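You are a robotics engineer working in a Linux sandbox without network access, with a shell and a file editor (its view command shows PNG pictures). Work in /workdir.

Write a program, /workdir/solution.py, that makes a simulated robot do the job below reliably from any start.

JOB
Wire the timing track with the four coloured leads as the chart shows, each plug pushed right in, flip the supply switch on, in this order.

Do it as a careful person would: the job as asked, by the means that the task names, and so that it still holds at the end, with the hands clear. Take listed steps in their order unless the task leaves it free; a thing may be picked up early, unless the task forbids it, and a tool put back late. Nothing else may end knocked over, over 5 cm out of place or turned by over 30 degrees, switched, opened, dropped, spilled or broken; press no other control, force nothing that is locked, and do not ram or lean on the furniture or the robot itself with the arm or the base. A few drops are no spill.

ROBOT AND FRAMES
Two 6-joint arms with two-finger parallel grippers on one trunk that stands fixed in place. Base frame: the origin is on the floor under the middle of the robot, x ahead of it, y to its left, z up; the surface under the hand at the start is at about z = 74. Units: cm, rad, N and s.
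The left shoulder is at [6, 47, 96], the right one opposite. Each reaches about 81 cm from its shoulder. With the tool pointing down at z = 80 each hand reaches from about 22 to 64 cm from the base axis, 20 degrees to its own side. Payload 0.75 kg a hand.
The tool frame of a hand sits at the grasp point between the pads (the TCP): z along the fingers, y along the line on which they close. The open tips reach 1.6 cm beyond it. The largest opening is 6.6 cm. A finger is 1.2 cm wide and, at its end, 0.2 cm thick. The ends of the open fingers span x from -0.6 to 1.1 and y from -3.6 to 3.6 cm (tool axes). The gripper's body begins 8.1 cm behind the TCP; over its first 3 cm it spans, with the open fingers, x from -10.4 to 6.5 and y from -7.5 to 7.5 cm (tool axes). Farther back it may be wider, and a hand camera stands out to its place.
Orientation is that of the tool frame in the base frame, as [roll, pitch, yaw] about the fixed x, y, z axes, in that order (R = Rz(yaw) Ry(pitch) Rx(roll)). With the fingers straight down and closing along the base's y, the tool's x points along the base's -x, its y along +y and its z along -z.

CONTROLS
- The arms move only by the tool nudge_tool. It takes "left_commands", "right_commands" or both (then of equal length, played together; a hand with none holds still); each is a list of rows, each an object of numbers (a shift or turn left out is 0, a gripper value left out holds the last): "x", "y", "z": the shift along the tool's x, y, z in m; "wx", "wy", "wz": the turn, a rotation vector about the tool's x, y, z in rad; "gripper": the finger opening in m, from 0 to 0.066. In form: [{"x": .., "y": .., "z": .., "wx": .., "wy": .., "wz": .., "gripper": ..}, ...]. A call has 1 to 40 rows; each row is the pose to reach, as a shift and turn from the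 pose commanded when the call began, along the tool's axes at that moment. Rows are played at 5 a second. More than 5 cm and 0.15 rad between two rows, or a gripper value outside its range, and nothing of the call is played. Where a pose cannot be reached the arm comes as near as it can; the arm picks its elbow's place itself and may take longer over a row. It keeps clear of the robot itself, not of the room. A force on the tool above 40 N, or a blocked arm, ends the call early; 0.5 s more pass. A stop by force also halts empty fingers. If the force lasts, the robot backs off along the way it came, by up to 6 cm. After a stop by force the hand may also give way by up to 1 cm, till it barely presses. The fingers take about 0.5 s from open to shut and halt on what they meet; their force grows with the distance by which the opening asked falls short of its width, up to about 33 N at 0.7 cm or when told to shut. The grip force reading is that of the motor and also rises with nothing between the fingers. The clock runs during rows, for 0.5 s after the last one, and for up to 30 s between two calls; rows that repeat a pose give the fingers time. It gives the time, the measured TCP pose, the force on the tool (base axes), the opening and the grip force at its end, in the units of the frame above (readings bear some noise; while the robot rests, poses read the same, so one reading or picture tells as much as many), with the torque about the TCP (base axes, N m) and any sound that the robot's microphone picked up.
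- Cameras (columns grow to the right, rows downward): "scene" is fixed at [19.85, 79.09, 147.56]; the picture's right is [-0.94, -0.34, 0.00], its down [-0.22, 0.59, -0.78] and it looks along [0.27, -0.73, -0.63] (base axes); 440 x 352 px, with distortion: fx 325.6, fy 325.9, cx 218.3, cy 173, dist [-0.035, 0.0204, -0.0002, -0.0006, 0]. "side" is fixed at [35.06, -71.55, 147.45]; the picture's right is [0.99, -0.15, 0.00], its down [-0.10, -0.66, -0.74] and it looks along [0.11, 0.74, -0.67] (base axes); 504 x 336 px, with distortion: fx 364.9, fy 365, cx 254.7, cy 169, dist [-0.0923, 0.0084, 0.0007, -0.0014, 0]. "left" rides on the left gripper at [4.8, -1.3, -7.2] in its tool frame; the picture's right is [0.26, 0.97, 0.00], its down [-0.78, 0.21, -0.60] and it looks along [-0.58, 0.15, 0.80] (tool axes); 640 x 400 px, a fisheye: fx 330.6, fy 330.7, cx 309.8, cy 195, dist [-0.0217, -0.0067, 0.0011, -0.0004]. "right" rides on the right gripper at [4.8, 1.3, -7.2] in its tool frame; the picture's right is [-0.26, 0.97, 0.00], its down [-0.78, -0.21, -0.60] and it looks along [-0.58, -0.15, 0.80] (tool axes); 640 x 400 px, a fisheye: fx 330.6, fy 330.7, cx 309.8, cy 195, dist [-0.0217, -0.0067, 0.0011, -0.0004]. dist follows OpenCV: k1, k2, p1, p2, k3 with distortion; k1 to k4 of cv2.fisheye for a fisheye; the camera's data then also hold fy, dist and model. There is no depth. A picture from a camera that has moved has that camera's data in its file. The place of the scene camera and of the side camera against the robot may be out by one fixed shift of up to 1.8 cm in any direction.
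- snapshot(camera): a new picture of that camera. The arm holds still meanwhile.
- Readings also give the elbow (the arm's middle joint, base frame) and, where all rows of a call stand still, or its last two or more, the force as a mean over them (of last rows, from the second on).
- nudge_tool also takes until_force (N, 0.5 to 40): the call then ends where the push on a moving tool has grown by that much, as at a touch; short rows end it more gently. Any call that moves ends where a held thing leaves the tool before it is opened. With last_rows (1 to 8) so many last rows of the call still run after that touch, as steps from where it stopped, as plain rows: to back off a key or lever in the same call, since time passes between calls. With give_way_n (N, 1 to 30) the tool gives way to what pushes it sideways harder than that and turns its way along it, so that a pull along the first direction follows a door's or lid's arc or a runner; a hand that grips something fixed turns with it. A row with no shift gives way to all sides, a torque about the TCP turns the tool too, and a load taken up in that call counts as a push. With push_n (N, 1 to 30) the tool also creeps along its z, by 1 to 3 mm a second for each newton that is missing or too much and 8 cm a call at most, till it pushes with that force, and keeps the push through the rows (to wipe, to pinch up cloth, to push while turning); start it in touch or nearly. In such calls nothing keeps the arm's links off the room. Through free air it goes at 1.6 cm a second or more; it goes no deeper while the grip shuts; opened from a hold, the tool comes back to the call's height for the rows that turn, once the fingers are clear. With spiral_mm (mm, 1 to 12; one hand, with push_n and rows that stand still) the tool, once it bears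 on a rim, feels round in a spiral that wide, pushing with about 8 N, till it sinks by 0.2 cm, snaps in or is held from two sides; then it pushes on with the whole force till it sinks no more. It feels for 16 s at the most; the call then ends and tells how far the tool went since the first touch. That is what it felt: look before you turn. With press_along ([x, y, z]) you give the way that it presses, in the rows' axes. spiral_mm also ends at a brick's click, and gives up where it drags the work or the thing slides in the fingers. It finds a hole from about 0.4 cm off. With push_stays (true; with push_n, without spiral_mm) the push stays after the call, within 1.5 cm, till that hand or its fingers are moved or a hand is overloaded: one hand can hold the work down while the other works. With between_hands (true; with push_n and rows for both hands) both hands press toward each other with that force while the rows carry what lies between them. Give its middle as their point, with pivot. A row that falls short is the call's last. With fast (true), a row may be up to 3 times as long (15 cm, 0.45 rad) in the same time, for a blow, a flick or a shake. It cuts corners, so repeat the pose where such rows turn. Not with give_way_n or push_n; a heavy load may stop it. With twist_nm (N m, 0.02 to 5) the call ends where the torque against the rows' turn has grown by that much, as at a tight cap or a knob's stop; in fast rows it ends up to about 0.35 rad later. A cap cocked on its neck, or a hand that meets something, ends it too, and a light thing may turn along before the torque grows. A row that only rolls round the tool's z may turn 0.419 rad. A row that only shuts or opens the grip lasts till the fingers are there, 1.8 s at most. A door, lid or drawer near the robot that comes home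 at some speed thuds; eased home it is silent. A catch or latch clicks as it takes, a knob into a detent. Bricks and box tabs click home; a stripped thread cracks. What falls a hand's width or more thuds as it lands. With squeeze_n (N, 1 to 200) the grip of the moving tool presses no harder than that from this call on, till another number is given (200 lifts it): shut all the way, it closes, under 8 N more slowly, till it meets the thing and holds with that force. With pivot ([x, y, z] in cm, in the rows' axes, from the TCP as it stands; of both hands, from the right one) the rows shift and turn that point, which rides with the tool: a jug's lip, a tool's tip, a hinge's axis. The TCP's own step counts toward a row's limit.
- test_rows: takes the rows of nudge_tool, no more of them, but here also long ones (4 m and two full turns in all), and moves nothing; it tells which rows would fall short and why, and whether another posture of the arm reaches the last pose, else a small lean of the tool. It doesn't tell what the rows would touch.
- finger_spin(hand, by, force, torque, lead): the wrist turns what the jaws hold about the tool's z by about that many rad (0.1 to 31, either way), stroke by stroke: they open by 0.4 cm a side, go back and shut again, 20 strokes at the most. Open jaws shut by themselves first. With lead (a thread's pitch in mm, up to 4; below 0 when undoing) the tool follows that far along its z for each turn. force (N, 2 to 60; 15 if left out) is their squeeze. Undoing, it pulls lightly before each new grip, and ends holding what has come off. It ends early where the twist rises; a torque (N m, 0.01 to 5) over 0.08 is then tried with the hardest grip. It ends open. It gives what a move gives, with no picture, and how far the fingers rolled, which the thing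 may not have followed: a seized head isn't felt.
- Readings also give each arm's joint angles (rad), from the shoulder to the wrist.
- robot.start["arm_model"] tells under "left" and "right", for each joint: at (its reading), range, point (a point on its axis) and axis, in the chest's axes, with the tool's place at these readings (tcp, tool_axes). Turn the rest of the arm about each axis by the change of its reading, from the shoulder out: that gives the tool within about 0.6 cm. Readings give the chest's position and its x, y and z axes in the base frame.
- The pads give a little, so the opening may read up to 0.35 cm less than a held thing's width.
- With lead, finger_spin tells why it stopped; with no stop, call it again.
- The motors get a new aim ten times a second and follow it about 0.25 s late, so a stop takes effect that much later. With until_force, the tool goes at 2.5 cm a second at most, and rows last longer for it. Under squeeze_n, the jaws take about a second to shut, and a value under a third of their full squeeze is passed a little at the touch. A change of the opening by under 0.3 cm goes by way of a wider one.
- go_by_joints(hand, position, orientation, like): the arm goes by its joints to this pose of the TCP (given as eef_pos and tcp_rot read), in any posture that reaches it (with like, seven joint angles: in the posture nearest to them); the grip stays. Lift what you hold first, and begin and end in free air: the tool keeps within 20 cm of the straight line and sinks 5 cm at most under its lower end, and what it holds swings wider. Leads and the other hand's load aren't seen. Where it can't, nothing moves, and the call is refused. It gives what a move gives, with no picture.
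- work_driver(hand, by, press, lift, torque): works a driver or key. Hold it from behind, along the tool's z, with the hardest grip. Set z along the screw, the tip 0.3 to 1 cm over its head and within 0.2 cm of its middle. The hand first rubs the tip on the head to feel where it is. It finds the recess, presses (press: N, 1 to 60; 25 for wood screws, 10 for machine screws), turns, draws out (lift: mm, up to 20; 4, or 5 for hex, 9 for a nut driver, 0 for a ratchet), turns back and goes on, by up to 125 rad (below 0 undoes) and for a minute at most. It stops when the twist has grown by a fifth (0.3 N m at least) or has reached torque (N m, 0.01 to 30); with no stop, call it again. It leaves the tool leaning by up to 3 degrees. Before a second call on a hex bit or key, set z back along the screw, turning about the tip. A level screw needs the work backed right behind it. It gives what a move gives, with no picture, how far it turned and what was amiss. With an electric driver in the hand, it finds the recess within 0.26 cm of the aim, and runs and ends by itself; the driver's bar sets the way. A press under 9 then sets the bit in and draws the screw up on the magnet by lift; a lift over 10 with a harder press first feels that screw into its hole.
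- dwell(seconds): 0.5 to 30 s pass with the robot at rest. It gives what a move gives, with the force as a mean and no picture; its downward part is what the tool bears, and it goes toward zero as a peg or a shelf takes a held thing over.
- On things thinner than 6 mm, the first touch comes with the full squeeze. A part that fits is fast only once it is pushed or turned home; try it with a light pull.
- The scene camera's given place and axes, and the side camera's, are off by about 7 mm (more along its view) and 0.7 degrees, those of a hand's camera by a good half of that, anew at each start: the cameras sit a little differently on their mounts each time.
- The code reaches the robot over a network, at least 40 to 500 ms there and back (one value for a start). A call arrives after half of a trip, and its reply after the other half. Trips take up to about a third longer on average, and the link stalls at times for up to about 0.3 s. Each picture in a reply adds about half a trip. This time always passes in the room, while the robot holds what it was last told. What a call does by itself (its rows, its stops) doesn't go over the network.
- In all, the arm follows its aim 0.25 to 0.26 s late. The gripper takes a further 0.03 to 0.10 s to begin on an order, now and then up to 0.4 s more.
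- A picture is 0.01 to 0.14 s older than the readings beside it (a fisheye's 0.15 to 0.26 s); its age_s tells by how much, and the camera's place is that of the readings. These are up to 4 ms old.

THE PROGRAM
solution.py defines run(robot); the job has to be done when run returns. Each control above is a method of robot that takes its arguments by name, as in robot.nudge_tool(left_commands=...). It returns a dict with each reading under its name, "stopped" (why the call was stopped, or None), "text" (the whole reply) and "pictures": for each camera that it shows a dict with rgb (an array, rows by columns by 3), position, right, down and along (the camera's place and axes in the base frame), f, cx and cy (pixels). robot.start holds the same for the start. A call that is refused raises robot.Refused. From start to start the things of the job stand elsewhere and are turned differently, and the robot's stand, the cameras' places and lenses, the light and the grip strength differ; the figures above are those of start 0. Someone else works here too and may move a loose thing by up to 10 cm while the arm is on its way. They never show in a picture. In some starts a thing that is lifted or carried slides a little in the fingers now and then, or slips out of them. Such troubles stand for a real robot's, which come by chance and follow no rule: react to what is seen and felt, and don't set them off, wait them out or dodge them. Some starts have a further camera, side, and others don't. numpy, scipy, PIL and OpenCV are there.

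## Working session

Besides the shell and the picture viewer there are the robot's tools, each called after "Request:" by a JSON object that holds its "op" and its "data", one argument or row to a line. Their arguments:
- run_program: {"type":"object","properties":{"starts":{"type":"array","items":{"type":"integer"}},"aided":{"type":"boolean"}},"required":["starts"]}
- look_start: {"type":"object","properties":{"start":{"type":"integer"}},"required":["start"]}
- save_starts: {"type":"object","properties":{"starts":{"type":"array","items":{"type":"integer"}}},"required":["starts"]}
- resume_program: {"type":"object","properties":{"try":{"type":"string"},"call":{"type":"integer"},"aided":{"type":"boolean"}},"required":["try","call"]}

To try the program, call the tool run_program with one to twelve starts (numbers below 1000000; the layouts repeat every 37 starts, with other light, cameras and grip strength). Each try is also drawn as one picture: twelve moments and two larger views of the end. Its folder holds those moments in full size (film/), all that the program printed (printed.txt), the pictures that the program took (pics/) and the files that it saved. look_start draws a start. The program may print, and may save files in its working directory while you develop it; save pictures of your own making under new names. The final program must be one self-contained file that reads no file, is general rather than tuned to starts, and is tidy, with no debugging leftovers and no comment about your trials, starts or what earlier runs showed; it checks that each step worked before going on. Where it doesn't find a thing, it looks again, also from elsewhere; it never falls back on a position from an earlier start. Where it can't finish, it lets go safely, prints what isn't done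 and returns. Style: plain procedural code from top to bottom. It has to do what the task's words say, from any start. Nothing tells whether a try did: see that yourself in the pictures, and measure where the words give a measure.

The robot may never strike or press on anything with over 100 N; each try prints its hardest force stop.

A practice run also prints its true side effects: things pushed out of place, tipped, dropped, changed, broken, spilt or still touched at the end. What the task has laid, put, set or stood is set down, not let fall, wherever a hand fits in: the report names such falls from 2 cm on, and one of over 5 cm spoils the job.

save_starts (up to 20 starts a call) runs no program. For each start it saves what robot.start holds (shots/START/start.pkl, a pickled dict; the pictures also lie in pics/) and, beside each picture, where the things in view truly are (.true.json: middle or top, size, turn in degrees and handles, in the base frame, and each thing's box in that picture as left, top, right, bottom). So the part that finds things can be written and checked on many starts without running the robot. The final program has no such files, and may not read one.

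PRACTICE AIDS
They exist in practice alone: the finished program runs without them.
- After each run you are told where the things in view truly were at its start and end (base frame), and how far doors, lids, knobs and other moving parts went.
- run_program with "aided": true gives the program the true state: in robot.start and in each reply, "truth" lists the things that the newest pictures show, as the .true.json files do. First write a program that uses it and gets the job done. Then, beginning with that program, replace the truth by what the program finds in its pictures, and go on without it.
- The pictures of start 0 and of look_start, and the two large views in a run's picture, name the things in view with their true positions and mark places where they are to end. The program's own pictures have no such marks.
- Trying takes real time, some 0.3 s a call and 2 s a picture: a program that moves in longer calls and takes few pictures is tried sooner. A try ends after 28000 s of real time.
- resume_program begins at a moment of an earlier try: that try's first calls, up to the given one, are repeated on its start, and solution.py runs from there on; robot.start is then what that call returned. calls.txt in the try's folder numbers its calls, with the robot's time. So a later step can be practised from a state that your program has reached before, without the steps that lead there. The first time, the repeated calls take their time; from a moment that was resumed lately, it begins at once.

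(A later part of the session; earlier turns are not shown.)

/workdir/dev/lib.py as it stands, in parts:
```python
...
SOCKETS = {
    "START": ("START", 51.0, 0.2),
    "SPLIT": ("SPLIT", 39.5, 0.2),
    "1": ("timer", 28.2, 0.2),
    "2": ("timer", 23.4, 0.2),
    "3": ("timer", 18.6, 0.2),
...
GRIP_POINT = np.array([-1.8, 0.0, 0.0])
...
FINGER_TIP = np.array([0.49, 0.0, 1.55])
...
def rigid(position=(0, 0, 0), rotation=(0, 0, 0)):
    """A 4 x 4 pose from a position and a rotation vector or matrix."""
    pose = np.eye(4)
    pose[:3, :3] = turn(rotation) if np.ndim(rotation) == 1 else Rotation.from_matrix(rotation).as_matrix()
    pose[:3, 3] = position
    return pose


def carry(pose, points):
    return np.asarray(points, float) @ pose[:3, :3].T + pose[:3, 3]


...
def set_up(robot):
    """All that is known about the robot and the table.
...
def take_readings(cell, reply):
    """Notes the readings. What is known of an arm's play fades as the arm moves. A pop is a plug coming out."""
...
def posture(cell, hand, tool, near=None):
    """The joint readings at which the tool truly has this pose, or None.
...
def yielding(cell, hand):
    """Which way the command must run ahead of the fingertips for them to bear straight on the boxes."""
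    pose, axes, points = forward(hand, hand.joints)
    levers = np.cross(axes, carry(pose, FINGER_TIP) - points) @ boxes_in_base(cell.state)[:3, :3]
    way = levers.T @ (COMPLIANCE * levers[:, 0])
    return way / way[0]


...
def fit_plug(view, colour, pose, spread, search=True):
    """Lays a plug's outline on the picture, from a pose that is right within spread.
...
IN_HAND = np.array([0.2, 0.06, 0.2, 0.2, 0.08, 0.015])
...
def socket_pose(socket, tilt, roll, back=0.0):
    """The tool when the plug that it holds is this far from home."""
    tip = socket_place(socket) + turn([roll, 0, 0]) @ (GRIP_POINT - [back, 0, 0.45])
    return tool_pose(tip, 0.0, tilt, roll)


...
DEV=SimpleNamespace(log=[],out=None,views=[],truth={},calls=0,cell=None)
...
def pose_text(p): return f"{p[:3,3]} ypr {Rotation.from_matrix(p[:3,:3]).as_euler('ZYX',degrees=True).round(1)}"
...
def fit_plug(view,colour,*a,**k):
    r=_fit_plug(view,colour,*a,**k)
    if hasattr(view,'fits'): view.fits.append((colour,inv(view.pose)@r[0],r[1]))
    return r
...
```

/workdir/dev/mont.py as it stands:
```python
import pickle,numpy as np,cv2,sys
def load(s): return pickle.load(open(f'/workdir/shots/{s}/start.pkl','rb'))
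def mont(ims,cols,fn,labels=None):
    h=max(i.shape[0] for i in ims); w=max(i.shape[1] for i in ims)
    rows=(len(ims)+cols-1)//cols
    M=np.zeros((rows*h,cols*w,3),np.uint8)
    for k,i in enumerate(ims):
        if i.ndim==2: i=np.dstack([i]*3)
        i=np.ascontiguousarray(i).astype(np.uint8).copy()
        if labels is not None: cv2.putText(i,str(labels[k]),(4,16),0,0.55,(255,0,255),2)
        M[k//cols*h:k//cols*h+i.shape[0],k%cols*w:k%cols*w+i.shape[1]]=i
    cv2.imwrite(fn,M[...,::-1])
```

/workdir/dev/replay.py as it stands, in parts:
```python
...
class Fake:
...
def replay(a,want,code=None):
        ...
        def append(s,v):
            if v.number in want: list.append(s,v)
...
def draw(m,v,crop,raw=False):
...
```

```bash
cd /workdir; dev/sm 023 | cut -c1-170
```

```text
== 023_start110
 22 STEP START plug_in left [0.35 -0.2 0. 2.3 0.] -0.0
 40 RESULT START left [-0.21 0.02 0.] [0.56 0.05 -0.06] [1.49 0.06 -0.12] True
   gap -0.09/1.00
 52 STEP DC OUT plug_in right [0.35] 0.0
 68 RESULT DC OUT right [-0.33 0.07 -0.01] [0.52 -0.01 -0.06] [1.04 -0.04 -0.08] True
   gap -0.05/0.96
 82 STEP 1 plug_in left [0.35] -0.0
 99 RESULT 1 left [-0.23 -0.04 -0.01] [0.68 0.09 -0.08] [1.49 0.06 -0.12] True
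   gap -0.04/1.00
111 STEP DC IN plug_in left [0.35] -0.0
126 SETBACK the left hand was stopped: stopped in row 9 (left hand): the force on the tool passed its limit at 40 N (the readings are from after the s
   gap 0.15/0.13 0.15/0.15 0.14/0.09
144 STEP DC IN plug_in left [0.35] -0.0
159 SETBACK the left hand was stopped: stopped in row 8 (left hand): the force on the tool passed its limit at 40 N (the readings are from after the s
   gap 0.09/0.13 0.06/0.18 0.12/0.04
177 STEP DC IN pull_clear right [-16.18 16.7 0.2] [58.] [0.1 0. 0. 2. 0.08] [-18.18 2.7 0.2] [58.]
199 STEP DC IN plug_in left [0.35] -0.0
217 RESULT DC IN left [-0.36 -0.01 -0.05] [0.36 0.02 -0.13] [0.83 0.07 -1.01] False
225 RESULT DC IN left [-0.36 0.04 -0.14] [0.33 -0.25 -0.27] [0.42 -1.42 -1.34] False
233 RESULT DC IN left [-0.32 -0.12 -0.01] [0.58 -0.24 -0.2] [1.1 -2.26 3.57] False
236 SETBACK the plug doesn't go into DC IN
   gap 0.18/0.17 -0.30/0.18 0.19/0.07
254 STEP DC IN lay_aside left [0.35] [-11. 10.38 0.] [25.]
275 STEP DC IN lay_aside left [0.35] [-11. 14.38 0.] [0.]
296 STEP FINISH plug_in right [0.35] 0.0
313 RESULT FINISH right [-0.2 0.16 0.02] [0.66 -0.01 -0.02] [1.46 -0.01 -0.04] True
   gap -0.06/1.00
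325 STEP DC IN pull_clear left [-15.03 13.41 0.2] [22.2] [0.1 0. 0. 2. 0.08] [-17.03 9.41 0.2] [22.2]
345 STEP DC IN plug_in left [0.35] -0.0
362 RESULT DC IN left [-0.3 -0.2 0.08] [0.38 0.02 -0.05] [0.99 0.04 -0.38] True
   gap 0.11/0.92
374 STEP 2 plug_in left [0.35] -0.0
391 RESULT 2 left [-0.32 -0.08 -0.04] [0.75 0.08 -0.07] [1.49 0.05 -0.1] True
   gap -0.06/1.00
403 STEP SPLIT pull_clear left [-29.09 28.81 0.2] [95.1] [0.1 0.45 0. 1.4 0.08] [-17.09 46.81 0.2] [95.1]
423 STEP SPLIT plug_in left [0.35] -0.0
440 RESULT SPLIT left [-0.29 -0.06 -0.1] [0.71 0.07 -0.12] [1.5 0.06 -0.12] True
   gap -0.07/1.00
452 STEP 3 plug_in left [0.45 -0.2 0. 2.3 0.] -0.0
471 RESULT 3 left [-0.31 -0.05 -0.02] [0.58 0.06 -0.07] [1.47 0.03 -0.23] True
   gap 0.01/1.00 0.01/1.00 -0.06/1.00 0.09/1.00 -0.06/1.00 0.01/1.00 0.10/0.92 0.02/0.96 -0.05/1.00
494 lamp 0
500 lamp 42
501 END real 806 cpu 38 sim 766.30
== 023_start79
 22 STEP START plug_in left [0.35] -0.0
 38 RESULT START left [-0.31 -0.05 -0.07] [0.81 -0.02 -0.05] [1.49 -0.01 -0.16] True
   gap -0.06/1.00
 50 STEP FINISH plug_in right [0.35] 0.0
 66 RESULT FINISH right [-0.06 0.07 0.1] [0.7 -0.04 -0.01] [1.47 -0.02 -0.06] True
   gap -0.06/0.98
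 78 STEP 1 plug_in left [0.35] -0.0
 95 RESULT 1 left [-0.32 -0.12 -0.1] [0.83 -0.01 -0.03] [1.51 -0.01 -0.12] True
   gap -0.03/1.00
109 STEP 2 pull_clear left [-15.11 22.02 0.2] [83.6] [0.1 0. 0. 2. 0.08] [-19.11 18.02 0.2] [83.6]
128 STEP 2 plug_in left [0.35] -0.0
145 RESULT 2 left [-0.24 -0.03 -0.09] [0.57 -0.02 -0.05] [1.46 -0.06 -0.08] True
   gap -0.02/1.00
159 STEP DC OUT plug_in right [0.35] 0.0
175 RESULT DC OUT right [-0.26 -0.05 -0.09] [0.5 0.01 -0.06] [1.08 0.01 -0.09] True
   gap -0.09/0.91
187 STEP DC IN plug_in left [0.35] -0.13962634015954636
204 RESULT DC IN left [-0.35 0.01 -0.29] [0.38 -0.05 -0.14] [1.03 -0.1 -0.29] True
   gap 0.01/0.93
216 STEP SPLIT plug_in left [0.35 0.3 0. 2.3 0.] -0.0
234 RESULT SPLIT left [-0.2 -0.03 -0.03] [0.64 0.03 -0.08] [1.59 0.04 -0.17] True
   gap -0.06/1.00
248 STEP 3 plug_in left [0.57 -0.2 0. 2.3 0.] -0.0
266 RESULT 3 left [-0.32 -0.03 -0.14] [0.55 -0.06 -0.05] [1.43 -0.11 -0.16] True
   gap 0.03/1.00 -0.06/1.00 -0.06/1.00 -0.04/1.00 -0.03/1.00 0.03/1.00 0.01/0.90 0.06/0.92 -0.06/1.00
291 lamp 0
298 lamp 46
299 END real 438 cpu 21 sim 457.90
```

```bash
cd /workdir; dev/tr 023_start110 111 130 | cut -c1-190; dev/tr 023_start110 207 236 | cut -c1-220;  python3 dev/replay.py 023_start110 121,123,209,211,220,228 "120,60,400,300,1.5"
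```

```text
111 loc 0 [] [0. 0. 0.] [0. 0. 0.]
111 plug red [-19.56 42.18 0.58] ypr [85.1 0.3 -10.5] 1.19 crowd 0.03
111 plug black [-8.31 33.64 0.58] ypr [63.2 0.3 -10.1] 1.19 crowd 0.00
111 plug yellow [-27.85 -17.59 0.59] ypr [-87.6 0.1 -3.6] 1.19 crowd 0.00
111 plug red [-21.14 -10.88 0.6] ypr [-79.6 -0.2 7.6] 1.16 crowd 0.00
111 plug yellow [-29.38 35.54 0.59] ypr [92.3 -0.1 2.8] 1.14 crowd 0.16
111 plug black [0.84 32.18 0.59] ypr [-177.6 0. -1.4] 0.94 crowd 0.00
111 STEP DC IN plug_in left [0.35 0. 0. 2.7 0.] DC IN -0.0
112 mv r 7 tip [-13.97 -21.5 28.87] yaw 15 err [-0.04 0. -0.04] F [0. 1. 4.] w 6.61 
113 mv l 16 tip [-10.56 29.21 6.46] yaw 63 err [-0.01 -0.01 -0.03] F [-7. 8. 1.] w 2.68 
114 loc 9 ['2'] [-0.11 0.14 -0.] [0.3 0.1 -0.]
114 sight [-9.24 31.79 0.59] ypr [62.3 1.2 -1.5]
115 mv l 4 tip [-9.18 31.68 1.96] yaw 62 err [0.06 -0.08 -0.01] F [1. -2. 3.] w 2.68 
116 loc 0 [] [0. 0. 0.] [0. 0. 0.]
116 match 0.85
116 sight [-9.27 31.71 0.57] ypr [62.2 1.4 5.3]
117 mv l 5 tip [-9.22 31.71 0.12] yaw 62 err [0.03 0.02 0.18] F [-7. 8. 9.] w 2.64 
118 mv l 2 tip [-9.21 31.71 0.12] yaw 62 err [0.05 0.01 0.43] F [-10. 10. 13.] w 2.65 
119 loc 0 [] [0. 0. 0.] [0. 0. 0.]
119 match 0.84
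119 sight [-9.25 31.75 0.53] ypr [62.5 1.4 9.8]
119 miss [-0.02 -0.05 -0.06]
120 mv l 5 tip [-9.18 31.74 0.17] yaw 62 err [0.02 0.02 0.04] F [-2. 2. 1.] w 1.17 
121 mv l 19 tip [-2.98 18.18 3.9] yaw 3 err [2.79 4.34 -1.29] F [-14. 31. 3.] w 1.16 
122 mv l 0 tip [-2.65 18.79 3.85] yaw 3 err [3.13 4.93 -1.35] F [0. 1. -1.] w 1.17 BY JOINTS 
123 mv l 3 tip [-2.74 18.15 4.22] yaw 3 err [3.09 4.24 -0.96] F [-4. 21. -3.] w 1.16 
124 loc 8 ['DC IN'] [0.08 0.03 -0.14] [0.1 0.1 -0.1]
124 load [1.35 0.02 -1.85] ypr [-0.3 21.3 18.1] 0.88 at [-0.83 18.32 4.41] ypr [4.2 2.1 21.8]
125 mv l 10 tip [-2.34 18.75 2.33] yaw 2 err [1.6 4.81 -1.41] F [7. -8. -1.] w 1.06 stopped in row 9 (left hand): the force on the tool passed its limit at 40 N (the readings are from after 
126 mv l 0 tip [-2.37 19.13 2.11] yaw 2 err [1.58 5.18 -1.64] F [-5. 7. -0.] w 1.06 BY JOINTS 
126 SETBACK the left hand was stopped: stopped in row 9 (left hand): the force on the tool passed its limit at 40 N (the readings are from after the stop); the commanded pose is now the meas
127 mv l 19 tip [-9.38 31.75 1.47] yaw 62 err [-0.14 0.06 -0.23] F [-0. -0. 4.] w 1.06 
128 mv l 4 tip [-9.03 31.7 0.32] yaw 62 err [0.17 -0.03 0.44] F [-9. 8. 12.] w 1.07 
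129 mv l 5 tip [-8.98 31.75 0.38] yaw 62 err [0.04 0.05 0.05] F [-2. 5. 2.] w 2.38 
130 mv l 5 tip [-10.03 29.97 5.75] yaw 62 err [-0.04 0.09 -0.25] F [0. 0. -5.] w 2.38 
207 loc 5 [] [0.01 0.01 -0.01] [-0. -0.1 -0.1]
207 match 0.89
207 sight [-11.25 16.31 0.6] ypr [50.4 1.5 8.8]
207 miss [0.03 -0.14 -0.]
208 mv l 5 tip [-11.12 16.25 0.33] yaw 50 err [0. 0.01 0.17] F [-7. 12. 2.] w 1.16 
209 mv l 20 tip [-5.78 13.81 5.04] yaw 0 err [0.01 0.08 -0.06] F [-10. 12. 1.] w 1.16 
210 loc 16 [] [0.04 -0.06 -0.04] [-0. -0.1 -0.1]
210 load [1.27 0.01 -1.78] ypr [0.1 22.5 14.1] 0.83 at [-4. 13.77 5.38] ypr [0.3 2.6 14.]
211 mv l 5 tip [-3.91 13.83 3.5] yaw 0 err [-0.13 0.04 -0.05] F [-9. 11. 1.] w 1.16 
212 loc 15 ['DC IN'] [0.01 -0.06 0.01] [-0. 0. 0.]
212 load [1.27 0.02 -1.79] ypr [0.2 22.9 15.5] 0.82 at [-2.18 13.79 3.95] ypr [0.2 0.5 15.3]
213 mv l 6 tip [-3.03 13.79 3.5] yaw -0 err [-0.16 -0.01 -0.04] F [-10. 12. 3.] w 1.16 
214 mv l 8 tip [-2.31 13.83 3.46] yaw -1 err [0.59 -0.01 -0.07] F [-12. 9. 4.] w 1.15 {'push_n': 5} 
215 mv l 3 tip [-1.97 13.79 2.95] yaw -2 err [1.01 -0.19 -0.58] F [9. -13. 2.] w 1.11 {'push_n': 11, 'spiral_mm': 1} stopped in row 3 (left hand): the force on the tool passed its limit at 4
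216 mv l 3 tip [-1.77 13.77 2.73] yaw -2 err [1.28 -0.34 -0.82] F [11. -15. 2.] w 1.12 {'push_n': 15, 'spiral_mm': 1} stopped in row 3 (left hand): the force on the tool passed its limit at 
217 mv l 0 tip [-1.87 13.88 2.82] yaw -2 err [1.19 -0.24 -0.73] F [-13. 18. -2.] w 1.10 BY JOINTS 
217 RESULT DC IN left [-0.36 -0.01 -0.05] [0.36 0.02 -0.13] [0.83 0.07 -1.01] False
218 mv l 8 tip [-4.39 13.98 2.66] yaw -2 err [0.07 0.09 -0.17] F [13. -16. -4.] w 1.10 
219 mv l 3 tip [-3.75 13.87 3.45] yaw -2 err [0.02 0.03 -0.09] F [12. -16. -4.] w 1.10 
220 loc 13 ['2'] [-0. 0.01 -0.04] [0. -0. -0.]
220 load [1.27 0.02 -1.79] ypr [0.2 22.9 15.5] 0.50 at [-2.04 13.86 3.87] ypr [0. 0.1 20.3]
221 mv l 5 tip [-3.02 13.86 3.42] yaw -2 err [-0.15 0.01 -0.1] F [-10. 12. 2.] w 1.10 
222 mv l 8 tip [-2.34 13.61 3.32] yaw -3 err [0.58 -0.27 -0.17] F [-16. 15. 4.] w 1.10 {'push_n': 5} 
223 mv l 3 tip [-2.29 13.19 2.84] yaw -5 err [0.7 -0.77 -0.62] F [-25. 21. 1.] w 1.07 {'push_n': 11, 'spiral_mm': 1} ['the left tool went since the first touch: [0.04, -0.44, -0.4]']
224 mv l 3 tip [-2.15 12.52 2.88] yaw -6 err [0.87 -1.47 -0.56] F [10. -13. -1.] w 1.07 {'push_n': 15, 'spiral_mm': 1} stopped in row 3 (left hand): the force on the tool passed its limit at
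225 mv l 0 tip [-2.26 12.59 2.39] yaw -6 err [0.77 -1.4 -1.05] F [13. -16. -3.] w 1.07 BY JOINTS 
225 RESULT DC IN left [-0.36 0.04 -0.14] [0.33 -0.25 -0.27] [0.42 -1.42 -1.34] False
226 mv l 6 tip [-4.03 12.76 2.35] yaw -6 err [0.09 0.16 -0.05] F [6. -8. -4.] w 1.07 
227 mv l 4 tip [-3.73 13.95 3.39] yaw -3 err [0.04 0.11 -0.15] F [10. -16. -4.] w 1.07 
228 loc 12 ['2'] [0.03 -0. -0.04] [0.1 0.1 0.]
228 load [1.27 0.02 -1.79] ypr [0.2 22.9 15.5] 0.42 at [-1.99 13.91 3.8] ypr [0.2 0.3 21.8]
229 mv l 5 tip [-2.98 13.73 3.53] yaw -3 err [-0.12 -0.08 -0.05] F [-12. 15. 3.] w 1.07 
230 mv l 8 tip [-2.09 13.64 3.38] yaw -4 err [0.83 -0.22 -0.18] F [-15. 15. 3.] w 1.07 {'push_n': 5} 
231 mv l 3 tip [-2.12 12.8 2.88] yaw -5 err [0.88 -1.13 -0.64] F [9. -14. -1.] w 1.07 {'push_n': 11, 'spiral_mm': 1} stopped in row 3 (left hand): the force on the tool passed its limit at 4
232 mv l 3 tip [-1.61 11.71 6.53] yaw -5 err [1.37 -2.17 3.05] F [3. -6. 6.] w 1.07 {'push_n': 15, 'spiral_mm': 1} stopped in row 3 (left hand): the force on the tool passed its limit at 40 
233 mv l 0 tip [-1.56 11.66 7.14] yaw -4 err [1.41 -2.21 3.66] F [-12. 15. 0.] w 1.07 BY JOINTS 
233 RESULT DC IN left [-0.32 -0.12 -0.01] [0.58 -0.24 -0.2] [1.1 -2.26 3.57] False
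234 mv l 9 tip [-4.54 11.75 7.11] yaw -4 err [0.11 0.09 -0.04] F [13. -18. -3.] w 1.07 
235 mv l 8 tip [-3.9 13.91 3.28] yaw -2 err [-0.13 0.08 -0.27] F [11. -17. -3.] w 1.07 
236 loc 13 ['2'] [0. -0.06 0.02] [-0. -0. -0.1]
236 load [1.27 0.02 -1.79] ypr [0.2 22.9 15.5] 0.41 at [-2.19 13.82 3.75] ypr [-0.3 0.3 19.9]
236 SETBACK the plug doesn't go into DC IN
```

View /workdir/view/a.png

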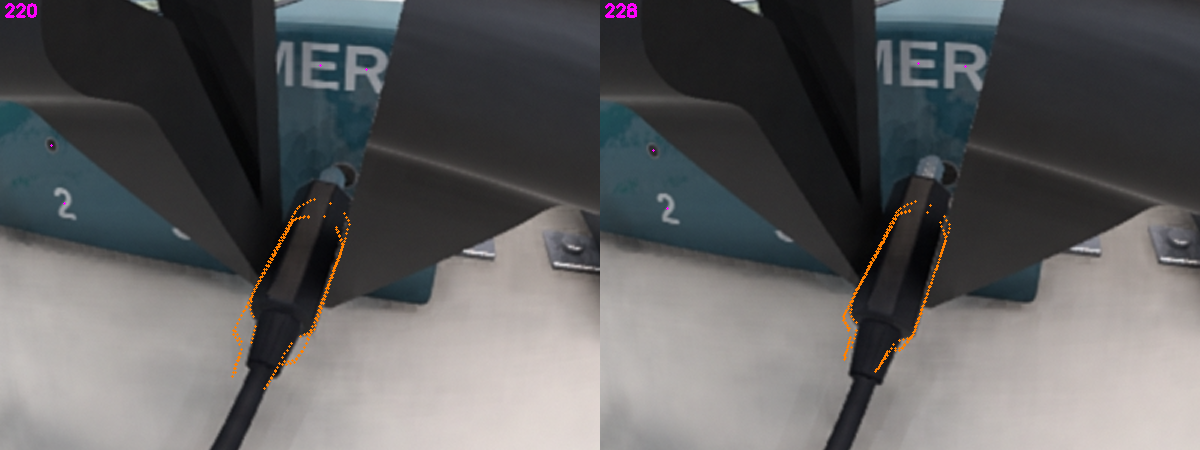

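```bash
cd /workdir; python3 dev/replay.py 023_start110 105,114,124 "0,0,640,400,1" raw; cat > dev/push.py <<'E'
"""push.py RUNS...: each home push: posture, forces, drift"""
import sys,pickle,glob; sys.path.insert(0,'/workdir/dev')
from lib import *
for d in sorted(sum((glob.glob('/workdir/runs/'+a+'*') for a in sys.argv[1:]),[])):
    L=pickle.load(open(d+'/log.pkl','rb')); cell=set_up(SimpleNamespace(start=L[0][2])); print(d)
    for i,(n,k,r) in enumerate(L):
        if k.get('push_n')==5:
            h=cell.hands['right_commands' in k]; P=[]
            for j in (i-1,i,i+1): take_readings(cell,L[j][2]); P.append(carry(h.read,FINGER_TIP))
            print(i,h.name[0],P[0][:2].round(0),'elb %.2f'%h.joints[2],'y',yielding(cell,h)[1:],P[1]-P[0],P[2]-P[1],np.round(r[h.name+'_contact_force']),h.force.round(0),r[h.name+'_gripper_width'],'STOP'*bool(L[i+1][2]['stopped']),'%.1f'%(L[i+1][2]['t']-r['t']))
E
python3 dev/push.py 020 023; cat dev/x3.py
```

```text
/workdir/runs/020_start100
40 r [ 53. -23.] elb 1.45 y [-0.62  0.57] [ 1.05 -0.05  0.03] [ 0.66 -0.02  0.04] [-14.  -6.   1.] [-2. -2.  1.] 1.11 STOP 4.1
90 l [53. 42.] elb 1.83 y [0.08 0.83] [0.81 0.13 0.01] [ 1.07  0.06 -0.04] [-12.   1.   0.] [ 1. -0.  4.] 1.07 STOP 6.1
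145 l [51. 14.] elb 1.38 y [0.71 0.43] [0.87 0.11 0.04] [1.   0.03 0.01] [-13.   8.   2.] [ 1. -2.  0.] 1.09 STOP 3.3
173 r [52. -8.] elb 0.94 y [-0.77  0.33] [0.67 0.04 0.07] [ 0.66 -0.02 -0.  ] [-14. -10.   3.] [-1. -1.  1.] 1.1 STOP 2.9
202 l [51. 19.] elb 1.54 y [0.64 0.52] [0.98 0.17 0.1 ] [ 1.03  0.03 -0.  ] [-13.   6.   3.] [ 4. -3.  3.] 1.08 STOP 5.4
255 l [51.  4.] elb 0.86 y [0.76 0.28] [0.87 0.07 0.16] [ 0.69 -0.01 -0.  ] [-16.  14.   4.] [ 1. -1.  1.] 1.11 STOP 3.6
288 l [53. 30.] elb 1.67 y [0.41 0.7 ] [0.88 0.1  0.1 ] [ 0.91 -0.01 -0.  ] [-12.   2.   1.] [ 2. -1.  2.] 1.05 STOP 4.1
320 l [51.  9.] elb 1.18 y [0.75 0.35] [ 0.88  0.18 -0.02] [ 1.04 -0.02 -0.01] [-13.  10.   2.] [0. 0. 2.] 1.1 STOP 5.1
/workdir/runs/020_start79
38 l [48. 38.] elb 1.97 y [0.09 0.69] [ 0.85  0.11 -0.03] [ 0.81 -0.01 -0.  ] [-12.   2.  -1.] [-0. -1.  3.] 1.11 STOP 5.6
66 r [ 48. -27.] elb 1.77 y [-0.38  0.6 ] [ 0.81 -0.15 -0.08] [ 0.94 -0.02  0.02] [-13.  -5.   2.] [1. 0. 4.] 1.07 STOP 4.0
95 l [47. 15.] elb 1.52 y [0.6  0.41] [1.   0.09 0.04] [ 0.69 -0.01 -0.  ] [-10.   7.   2.] [ 3. -2.  0.] 1.11 STOP 4.8
124 l [46. 10.] elb 1.38 y [0.61 0.32] [ 0.42 -0.05 -0.  ] [-0.06 -0.01 -0.02] [-14.  10.   3.] [-3.  4. -0.] 1.09  0.9
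130 l [46. 11.] elb 1.30 y [0.64 0.33] [1.   0.1  0.03] [0.84 0.02 0.03] [-12.   9.   3.] [-2.  2.  0.] 1.09 STOP 5.1
159 r [ 47. -13.] elb 1.41 y [-0.64  0.37] [ 0.82 -0.02 -0.05] [ 0.66 -0.02 -0.  ] [-13.  -8.   2.] [-0.  0.  1.] 1.1 STOP 4.6
188 l [47.  1.] elb 0.92 y [0.66 0.23] [ 0.81 -0.09 -0.  ] [ 0.59  0.02 -0.  ] [-15.  14.   4.] [-2.  3.  1.] 1.09 STOP 3.2
/workdir/runs/023_start110
38 l [48. 38.] elb 1.98 y [0.12 0.7 ] [ 0.77 -0.02 -0.  ] [ 0.94 -0.03 -0.05] [-14.  -0.   1.] [-1. -0. -0.] 1.07 STOP 3.8
66 r [ 47. -13.] elb 1.45 y [-0.61  0.37] [ 0.84 -0.11 -0.02] [ 0.52 -0.04 -0.  ] [-15. -10.   4.] [-1. -2.  1.] 1.04 STOP 4.3
97 l [46. 15.] elb 1.56 y [0.57 0.4 ] [ 0.93  0.13 -0.01] [ 0.82 -0.06  0.01] [-10.   7.   2.] [-0. -0.  1.] 1.07 STOP 5.8
214 l [46.  0.] elb 0.77 y [0.64 0.22] [ 0.73  0.01 -0.03] [ 0.35 -0.13 -0.51] [-12.   9.   4.] [  9. -13.   2.] 1.15 STOP 5.1
222 l [46.  0.] elb 0.65 y [0.64 0.21] [ 0.71 -0.28 -0.07] [ 0.07 -0.48 -0.45] [-16.  15.   4.] [-25.  21.   1.] 1.1  3.5
230 l [46.  0.] elb 0.54 y [0.65 0.2 ] [ 0.93 -0.14 -0.13] [ 0.   -0.9  -0.46] [-15.  15.   3.] [  9. -14.  -1.] 1.07 STOP 3.7
311 r [ 48. -28.] elb 1.81 y [-0.35  0.61] [ 0.84 -0.17  0.01] [0.79 0.02 0.01] [-13.  -4.   1.] [3. 2. 3.] 1.1 STOP 3.3
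360 l [46.  0.] elb 0.78 y [0.65 0.22] [ 0.7   0.21 -0.1 ] [ 0.61 -0.06 -0.21] [-15.  15.   5.] [-0. -0.  1.] 1.11 STOP 5.6
389 l [46. 10.] elb 1.34 y [0.62 0.33] [1.09 0.16 0.03] [ 0.75 -0.06  0.02] [-12.   9.   2.] [ 4. -5.  2.] 1.08 STOP 4.6
438 l [48. 26.] elb 1.83 y [0.38 0.61] [1.04 0.12 0.05] [ 0.82 -0.03  0.04] [-11.   3.   1.] [ 1. -1.  3.] 1.05 STOP 3.4
469 l [46.  5.] elb 1.22 y [0.66 0.28] [ 0.92  0.1  -0.01] [ 0.94 -0.08 -0.06] [-11.   9.   4.] [ 2. -2.  1.] 1.08 STOP 5.6
/workdir/runs/023_start79
36 l [48. 38.] elb 1.95 y [0.09 0.69] [1.11 0.03 0.08] [ 0.69 -0.   -0.06] [-12.   2.   1.] [-0.  0.  4.] 1.11 STOP 5.2
64 r [ 48. -27.] elb 1.77 y [-0.38  0.59] [ 0.75 -0.15 -0.07] [ 0.79 -0.03  0.02] [-11.  -5.   1.] [2. 1. 3.] 1.09 STOP 5.1
93 l [47. 15.] elb 1.47 y [0.59 0.4 ] [1.14 0.13 0.09] [ 0.68  0.03 -0.01] [-11.   8.   3.] [-1.  1.  1.] 1.06 STOP 7.0
143 l [47. 11.] elb 1.34 y [0.64 0.34] [0.8  0.03 0.06] [ 0.89 -0.02  0.01] [-11.   8.   2.] [-2.  2. -0.] 1.08 STOP 4.9
173 r [ 47. -13.] elb 1.43 y [-0.64  0.37] [ 0.75 -0.01  0.05] [ 0.57 -0.01 -0.02] [-15.  -9.   3.] [4. 4. 2.] 1.07 STOP 5.0
202 l [47.  1.] elb 0.90 y [0.66 0.23] [ 0.73 -0.03  0.16] [ 0.65  0.01 -0.03] [-13.  13.   5.] [-1.  3.  1.] 1.09 STOP 6.0
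232 l [48. 27.] elb 1.77 y [0.39 0.59] [ 0.84  0.08 -0.  ] [ 0.95  0.   -0.06] [-14.   5.   1.] [ 0. -1.  3.] 1.13 STOP 4.2
264 l [47.  6.] elb 1.27 y [0.71 0.29] [0.86 0.01 0.1 ] [ 0.88 -0.03 -0.08] [-13.  12.   4.] [ 1. -0.  0.] 1.12 STOP 6.1
def raw(cell,hand,n=3,**kw):
    r=cell.robot.nudge_tool(**{hand.name+'_commands':[{}]*n},**kw); take_readings(cell,r); trace_move(cell,hand,r,n,'t %.1f'%r['t']); return r
def give(cell,hand):
    pose, axes, points = forward(hand, hand.joints)
    J=np.cross(axes, carry(pose, FINGER_TIP) - points) @ boxes_in_base(cell.state)[:3, :3]
    return J.T@(COMPLIANCE*J[:,0]/100)
def main(robot):
    cell=restore(robot); hand=[h for h in cell.hands if h.load][0]; socket='2' if hand.name=='left' else 'DC OUT'
    length=PINS[hand.load.colour][0]; k=0
    tip=lambda: carry(load_pose(cell, hand), [length, 0, 0]) - socket_place(socket)
    g=give(cell,hand); say('TIP give',g)
    for i in range(36):
        if i%6==0: move(cell,hand,aligned_pose(cell,hand,socket,-1.1),stride=.4,free=False); look_at_load(cell,hand)
        move(cell, hand, *(aligned_pose(cell, hand, socket, d) for d in (-.8,-0.2)), stride=0.25, free=False); b=tip()
        if i%3==2:
            push(cell,hand,aligned_pose(cell,hand,socket,.75),np.array([2.,0,0]))
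        else:
            d=np.r_[1,(0.0,0.5)[i%3]*g[1:]/g[0]]
            raw(cell,hand,8,press_along=(true_tool(cell,hand)[:3,:3].T@d/norm(d)).tolist(),push_n=5)
        say('TIP','ABC'[i%3],b,tip(),hand.force.round())
        if i%3<2: realign(cell,hand)
```

View /workdir/view/a.png

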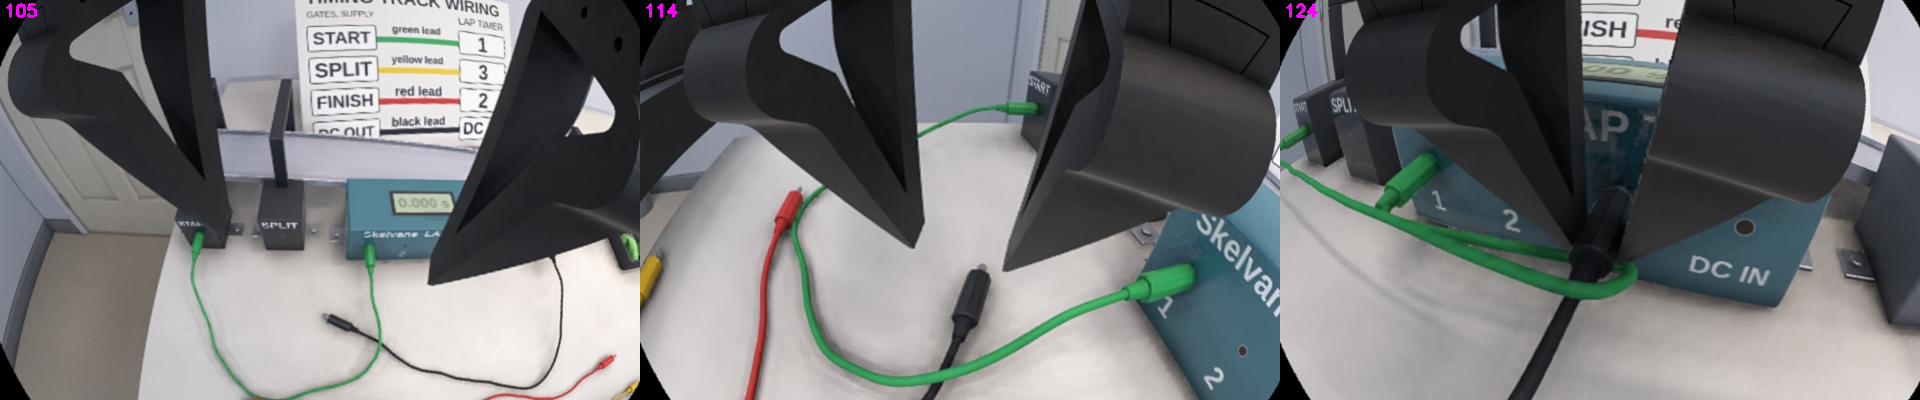

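```bash
cd /workdir; cat > /tmp/t.py <<'E'
import sys,pickle,glob; sys.path.insert(0,'/workdir/dev')
from lib import *
L=pickle.load(open('/workdir/runs/023_start79/log.pkl','rb')); print(L[37][2]['stopped'])
cell=set_up(SimpleNamespace(start=L[0][2]))
for o in ((55,-13),(55,-8),(50,-23),(50,-18),(50,-13)):
    cell.state[:3]=*o,74
    for s in ('2','3','DC IN','DC OUT'):
        h=cell.hands[int(SOCKETS[s][1]+o[1]<0)]
        E=[[ (lambda q:0 if q is None else q[2])(posture(cell,h,socket_pose(s,t,-h.side*r))) for r in np.radians([0,16,32,45])] for t in (.35,.45,.57,.7)]
        if E[0][0]<1.05: print(o,s,h.name,*np.array(E))
E
python3 /tmp/t.py; grep -h "STEP DC IN plug_in\|RESULT DC IN" runs/01*/trace.txt | cut -c1-150; ls runs
```

```text
stopped in row 3 (left hand): it sank and bears again, or is held from two sides; the commanded pose is now the measured one
(55, -13) 3 left [0.81 1.14 1.35 1.46] [0.94 1.23 1.43 1.53] [1.07 1.32 1.5  1.59] [1.18 1.39 1.55 1.64]
(55, -13) DC IN left [0.   0.86 1.15 1.3 ] [0.47 0.98 1.23 1.37] [0.71 1.08 1.31 1.43] [0.87 1.16 1.36 1.47]
(55, -8) DC IN left [0.82 1.15 1.36 1.47] [0.96 1.24 1.44 1.54] [1.08 1.33 1.51 1.6 ] [1.19 1.4  1.56 1.65]
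(55, -8) DC OUT right [0.97 1.25 1.44 1.53] [1.09 1.34 1.51 1.6 ] [1.2  1.42 1.58 1.67] [1.3  1.49 1.64 1.71]
(50, -23) 2 left [0.72 1.12 1.37 1.5 ] [0.86 1.2  1.43 1.56] [0.98 1.28 1.49 1.6 ] [1.08 1.34 1.52 1.62]
(50, -23) 3 right [1.03 1.32 1.53 1.64] [1.13 1.4  1.59 1.69] [1.23 1.47 1.64 1.74] [1.31 1.52 1.68 1.77]
(50, -18) 3 left [0.74 1.14 1.38 1.51] [0.88 1.21 1.44 1.56] [1.   1.29 1.49 1.61] [1.09 1.35 1.53 1.63]
(50, -18) DC IN right [1.02 1.31 1.52 1.63] [1.12 1.39 1.58 1.69] [1.22 1.46 1.63 1.73] [1.3  1.51 1.67 1.76]
(50, -13) DC IN left [0.76 1.15 1.39 1.52] [0.89 1.22 1.45 1.57] [1.01 1.3  1.5  1.62] [1.11 1.36 1.54 1.64]
418 STEP DC IN plug_in left [0.35 0.   0.   2.7  0.  ] DC IN -0.0
432 RESULT DC IN left False
435 RESULT DC IN left False
438 RESULT DC IN left False
441 RESULT DC IN left False
444 RESULT DC IN left False
447 RESULT DC IN left False
450 RESULT DC IN left False
463 STEP DC IN plug_in left [0.35 0.   0.   2.7  0.  ] DC IN -0.0
477 RESULT DC IN left False
480 RESULT DC IN left False
483 RESULT DC IN left False
486 RESULT DC IN left False
489 RESULT DC IN left False
626 STEP DC IN plug_in left [0.35 0.   0.   2.7  0.  ] DC IN -0.0
639 RESULT DC IN left False
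645 RESULT DC IN left False
652 RESULT DC IN left False
659 RESULT DC IN left True
003_start0
004_start0
005_start0
006_start0
007_start0
008_start0
009_start0
009_start26
010_start5
011_start42
011_start63
012_start42
013_start42
014_start42
015_start42
016_start63
017_start42
018_start42
019_start41
019_start43
020_start100
020_start79
021_start79
022_start79
023_start110
023_start79
```

```bash
cd /workdir/dev; cat > t10.py <<'E'
from replay import *
import time
m=replay('023_start110',{212,220,228,236})
pickle.dump([(v,m.DEV.cell.hands[0].mount) for v in m.DEV.views],open('/tmp/v.pkl','wb'))
E
python3 t10.py; cat > /tmp/t.py <<'E'
import sys,pickle,glob; sys.path.insert(0,'/workdir/dev')
import lib; from lib import *
from replay import draw,mont
ims=[]
for v,mount in pickle.load(open('/tmp/v.pkl','rb')):
    tool=v.pose@inv(mount); base=rigid(rotation=[0,-np.pi,0])@rigid([1.27,0,-1.79],Rotation.from_euler('ZYX',[0,22.9,15.5],degrees=True).as_matrix())
    R=[]
    for p in (-.4,-.2,0,.2,.4):
      for r in (0,-.27):
        v.fits=[]
        pose,match=fit_plug(v,'black',tool@base@rigid(GRIP_POINT,[0,p,0])@rigid(-GRIP_POINT,[r,0,0]),IN_HAND*[1.5,1,1,1,1,1]); R.append((match,v.fits))
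        print(v.number,p,r,pose_text(rigid(rotation=[0,np.pi,0])@inv(tool)@pose),'%.2f'%match) if match>.5 else 0
    v.fits=max(R,key=lambda r:r[0])[1]; ims.append(draw(lib,v,(220,130,160,230,3)))
cv2.imwrite('/workdir/view/a.png',np.hstack(ims)[...,::-1])
E
GAIN=1.5 python3 /tmp/t.py
```

```text
212 -0.4 -0.27 [ 1.54 -0.21 -1.24] ypr [-5.9  2.8  5.1] 0.59
212 -0.2 0 [ 1.24 -0.02 -1.69] ypr [-1.8 14.6 10.5] 0.66
212 -0.2 -0.27 [ 1.26 -0.04 -1.67] ypr [-2.5 13.1  6.2] 0.60
212 0 0 [ 1.27  0.02 -1.79] ypr [ 0.1 22.8 15.3] 0.81
212 0 -0.27 [ 1.27 -0.02 -1.75] ypr [ 0.2 21.9  8.2] 0.74
212 0.2 0 [ 0.93  0.15 -2.07] ypr [ 4.3 34.1 19.9] 0.57
212 0.2 -0.27 [ 1.02  0.09 -1.99] ypr [ 3.5 31.5  6.9] 0.62
212 0.4 0 [ 0.63  0.25 -2.44] ypr [ 8.  43.9 24.2] 0.59
220 -0.4 0 [ 1.33 -0.24 -1.08] ypr [-5.5 -0.2  9.4] 0.57
220 -0.2 0 [ 1.33 -0.12 -1.22] ypr [-2.8  6.5  5. ] 0.55
220 -0.2 -0.27 [ 1.37 -0.02 -1.32] ypr [-1.5  5.6 -4.2] 0.77
220 0 0 [ 1.21 -0.03 -1.53] ypr [-0.3 16.4  6.5] 0.51
220 0 -0.27 [ 1.17 -0.04 -1.15] ypr [ 0.4 12.4  0.1] 0.90
220 0.2 0 [ 0.88  0.07 -2.04] ypr [ 2.9 31.4 13.8] 0.68
220 0.4 0 [ 0.59  0.2  -2.38] ypr [ 6.9 41.1 17.8] 0.55
228 -0.4 -0.27 [ 1.32 -0.12 -0.88] ypr [ -4.   -9.2 -11.6] 0.51
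228 -0.2 -0.27 [ 1.31  0.03 -1.03] ypr [ -0.4  -2.2 -11.8] 0.64
228 0 0 [ 1.06 -0.   -1.84] ypr [ 0.8 22.5 10.5] 0.51
228 0 -0.27 [ 1.21  0.   -1.65] ypr [ 0.5 15.2  5.3] 0.51
228 0.2 0 [ 0.83  0.1  -2.16] ypr [ 3.8 31.7 10.8] 0.59
228 0.2 -0.27 [ 0.88  0.1  -2.14] ypr [ 3.6 30.3  9.4] 0.60
228 0.4 0 [ 0.58  0.2  -2.45] ypr [ 6.8 39.9 14.6] 0.52
236 -0.4 -0.27 [ 1.31 -0.19 -0.93] ypr [-5.1 -6.9 -2.9] 0.51
236 -0.2 -0.27 [ 1.25 -0.06 -0.88] ypr [-1.1 -2.1 -6.7] 0.53
236 0.2 0 [ 0.83  0.1  -2.17] ypr [ 3.8 31.7 11.3] 0.54
236 0.2 -0.27 [ 1.63  0.17 -1.59] ypr [ 3.8 27.5 -0. ] 0.61
236 0.4 0 [ 0.5   0.23 -2.58] ypr [ 7.9 42.5 16.2] 0.55
```

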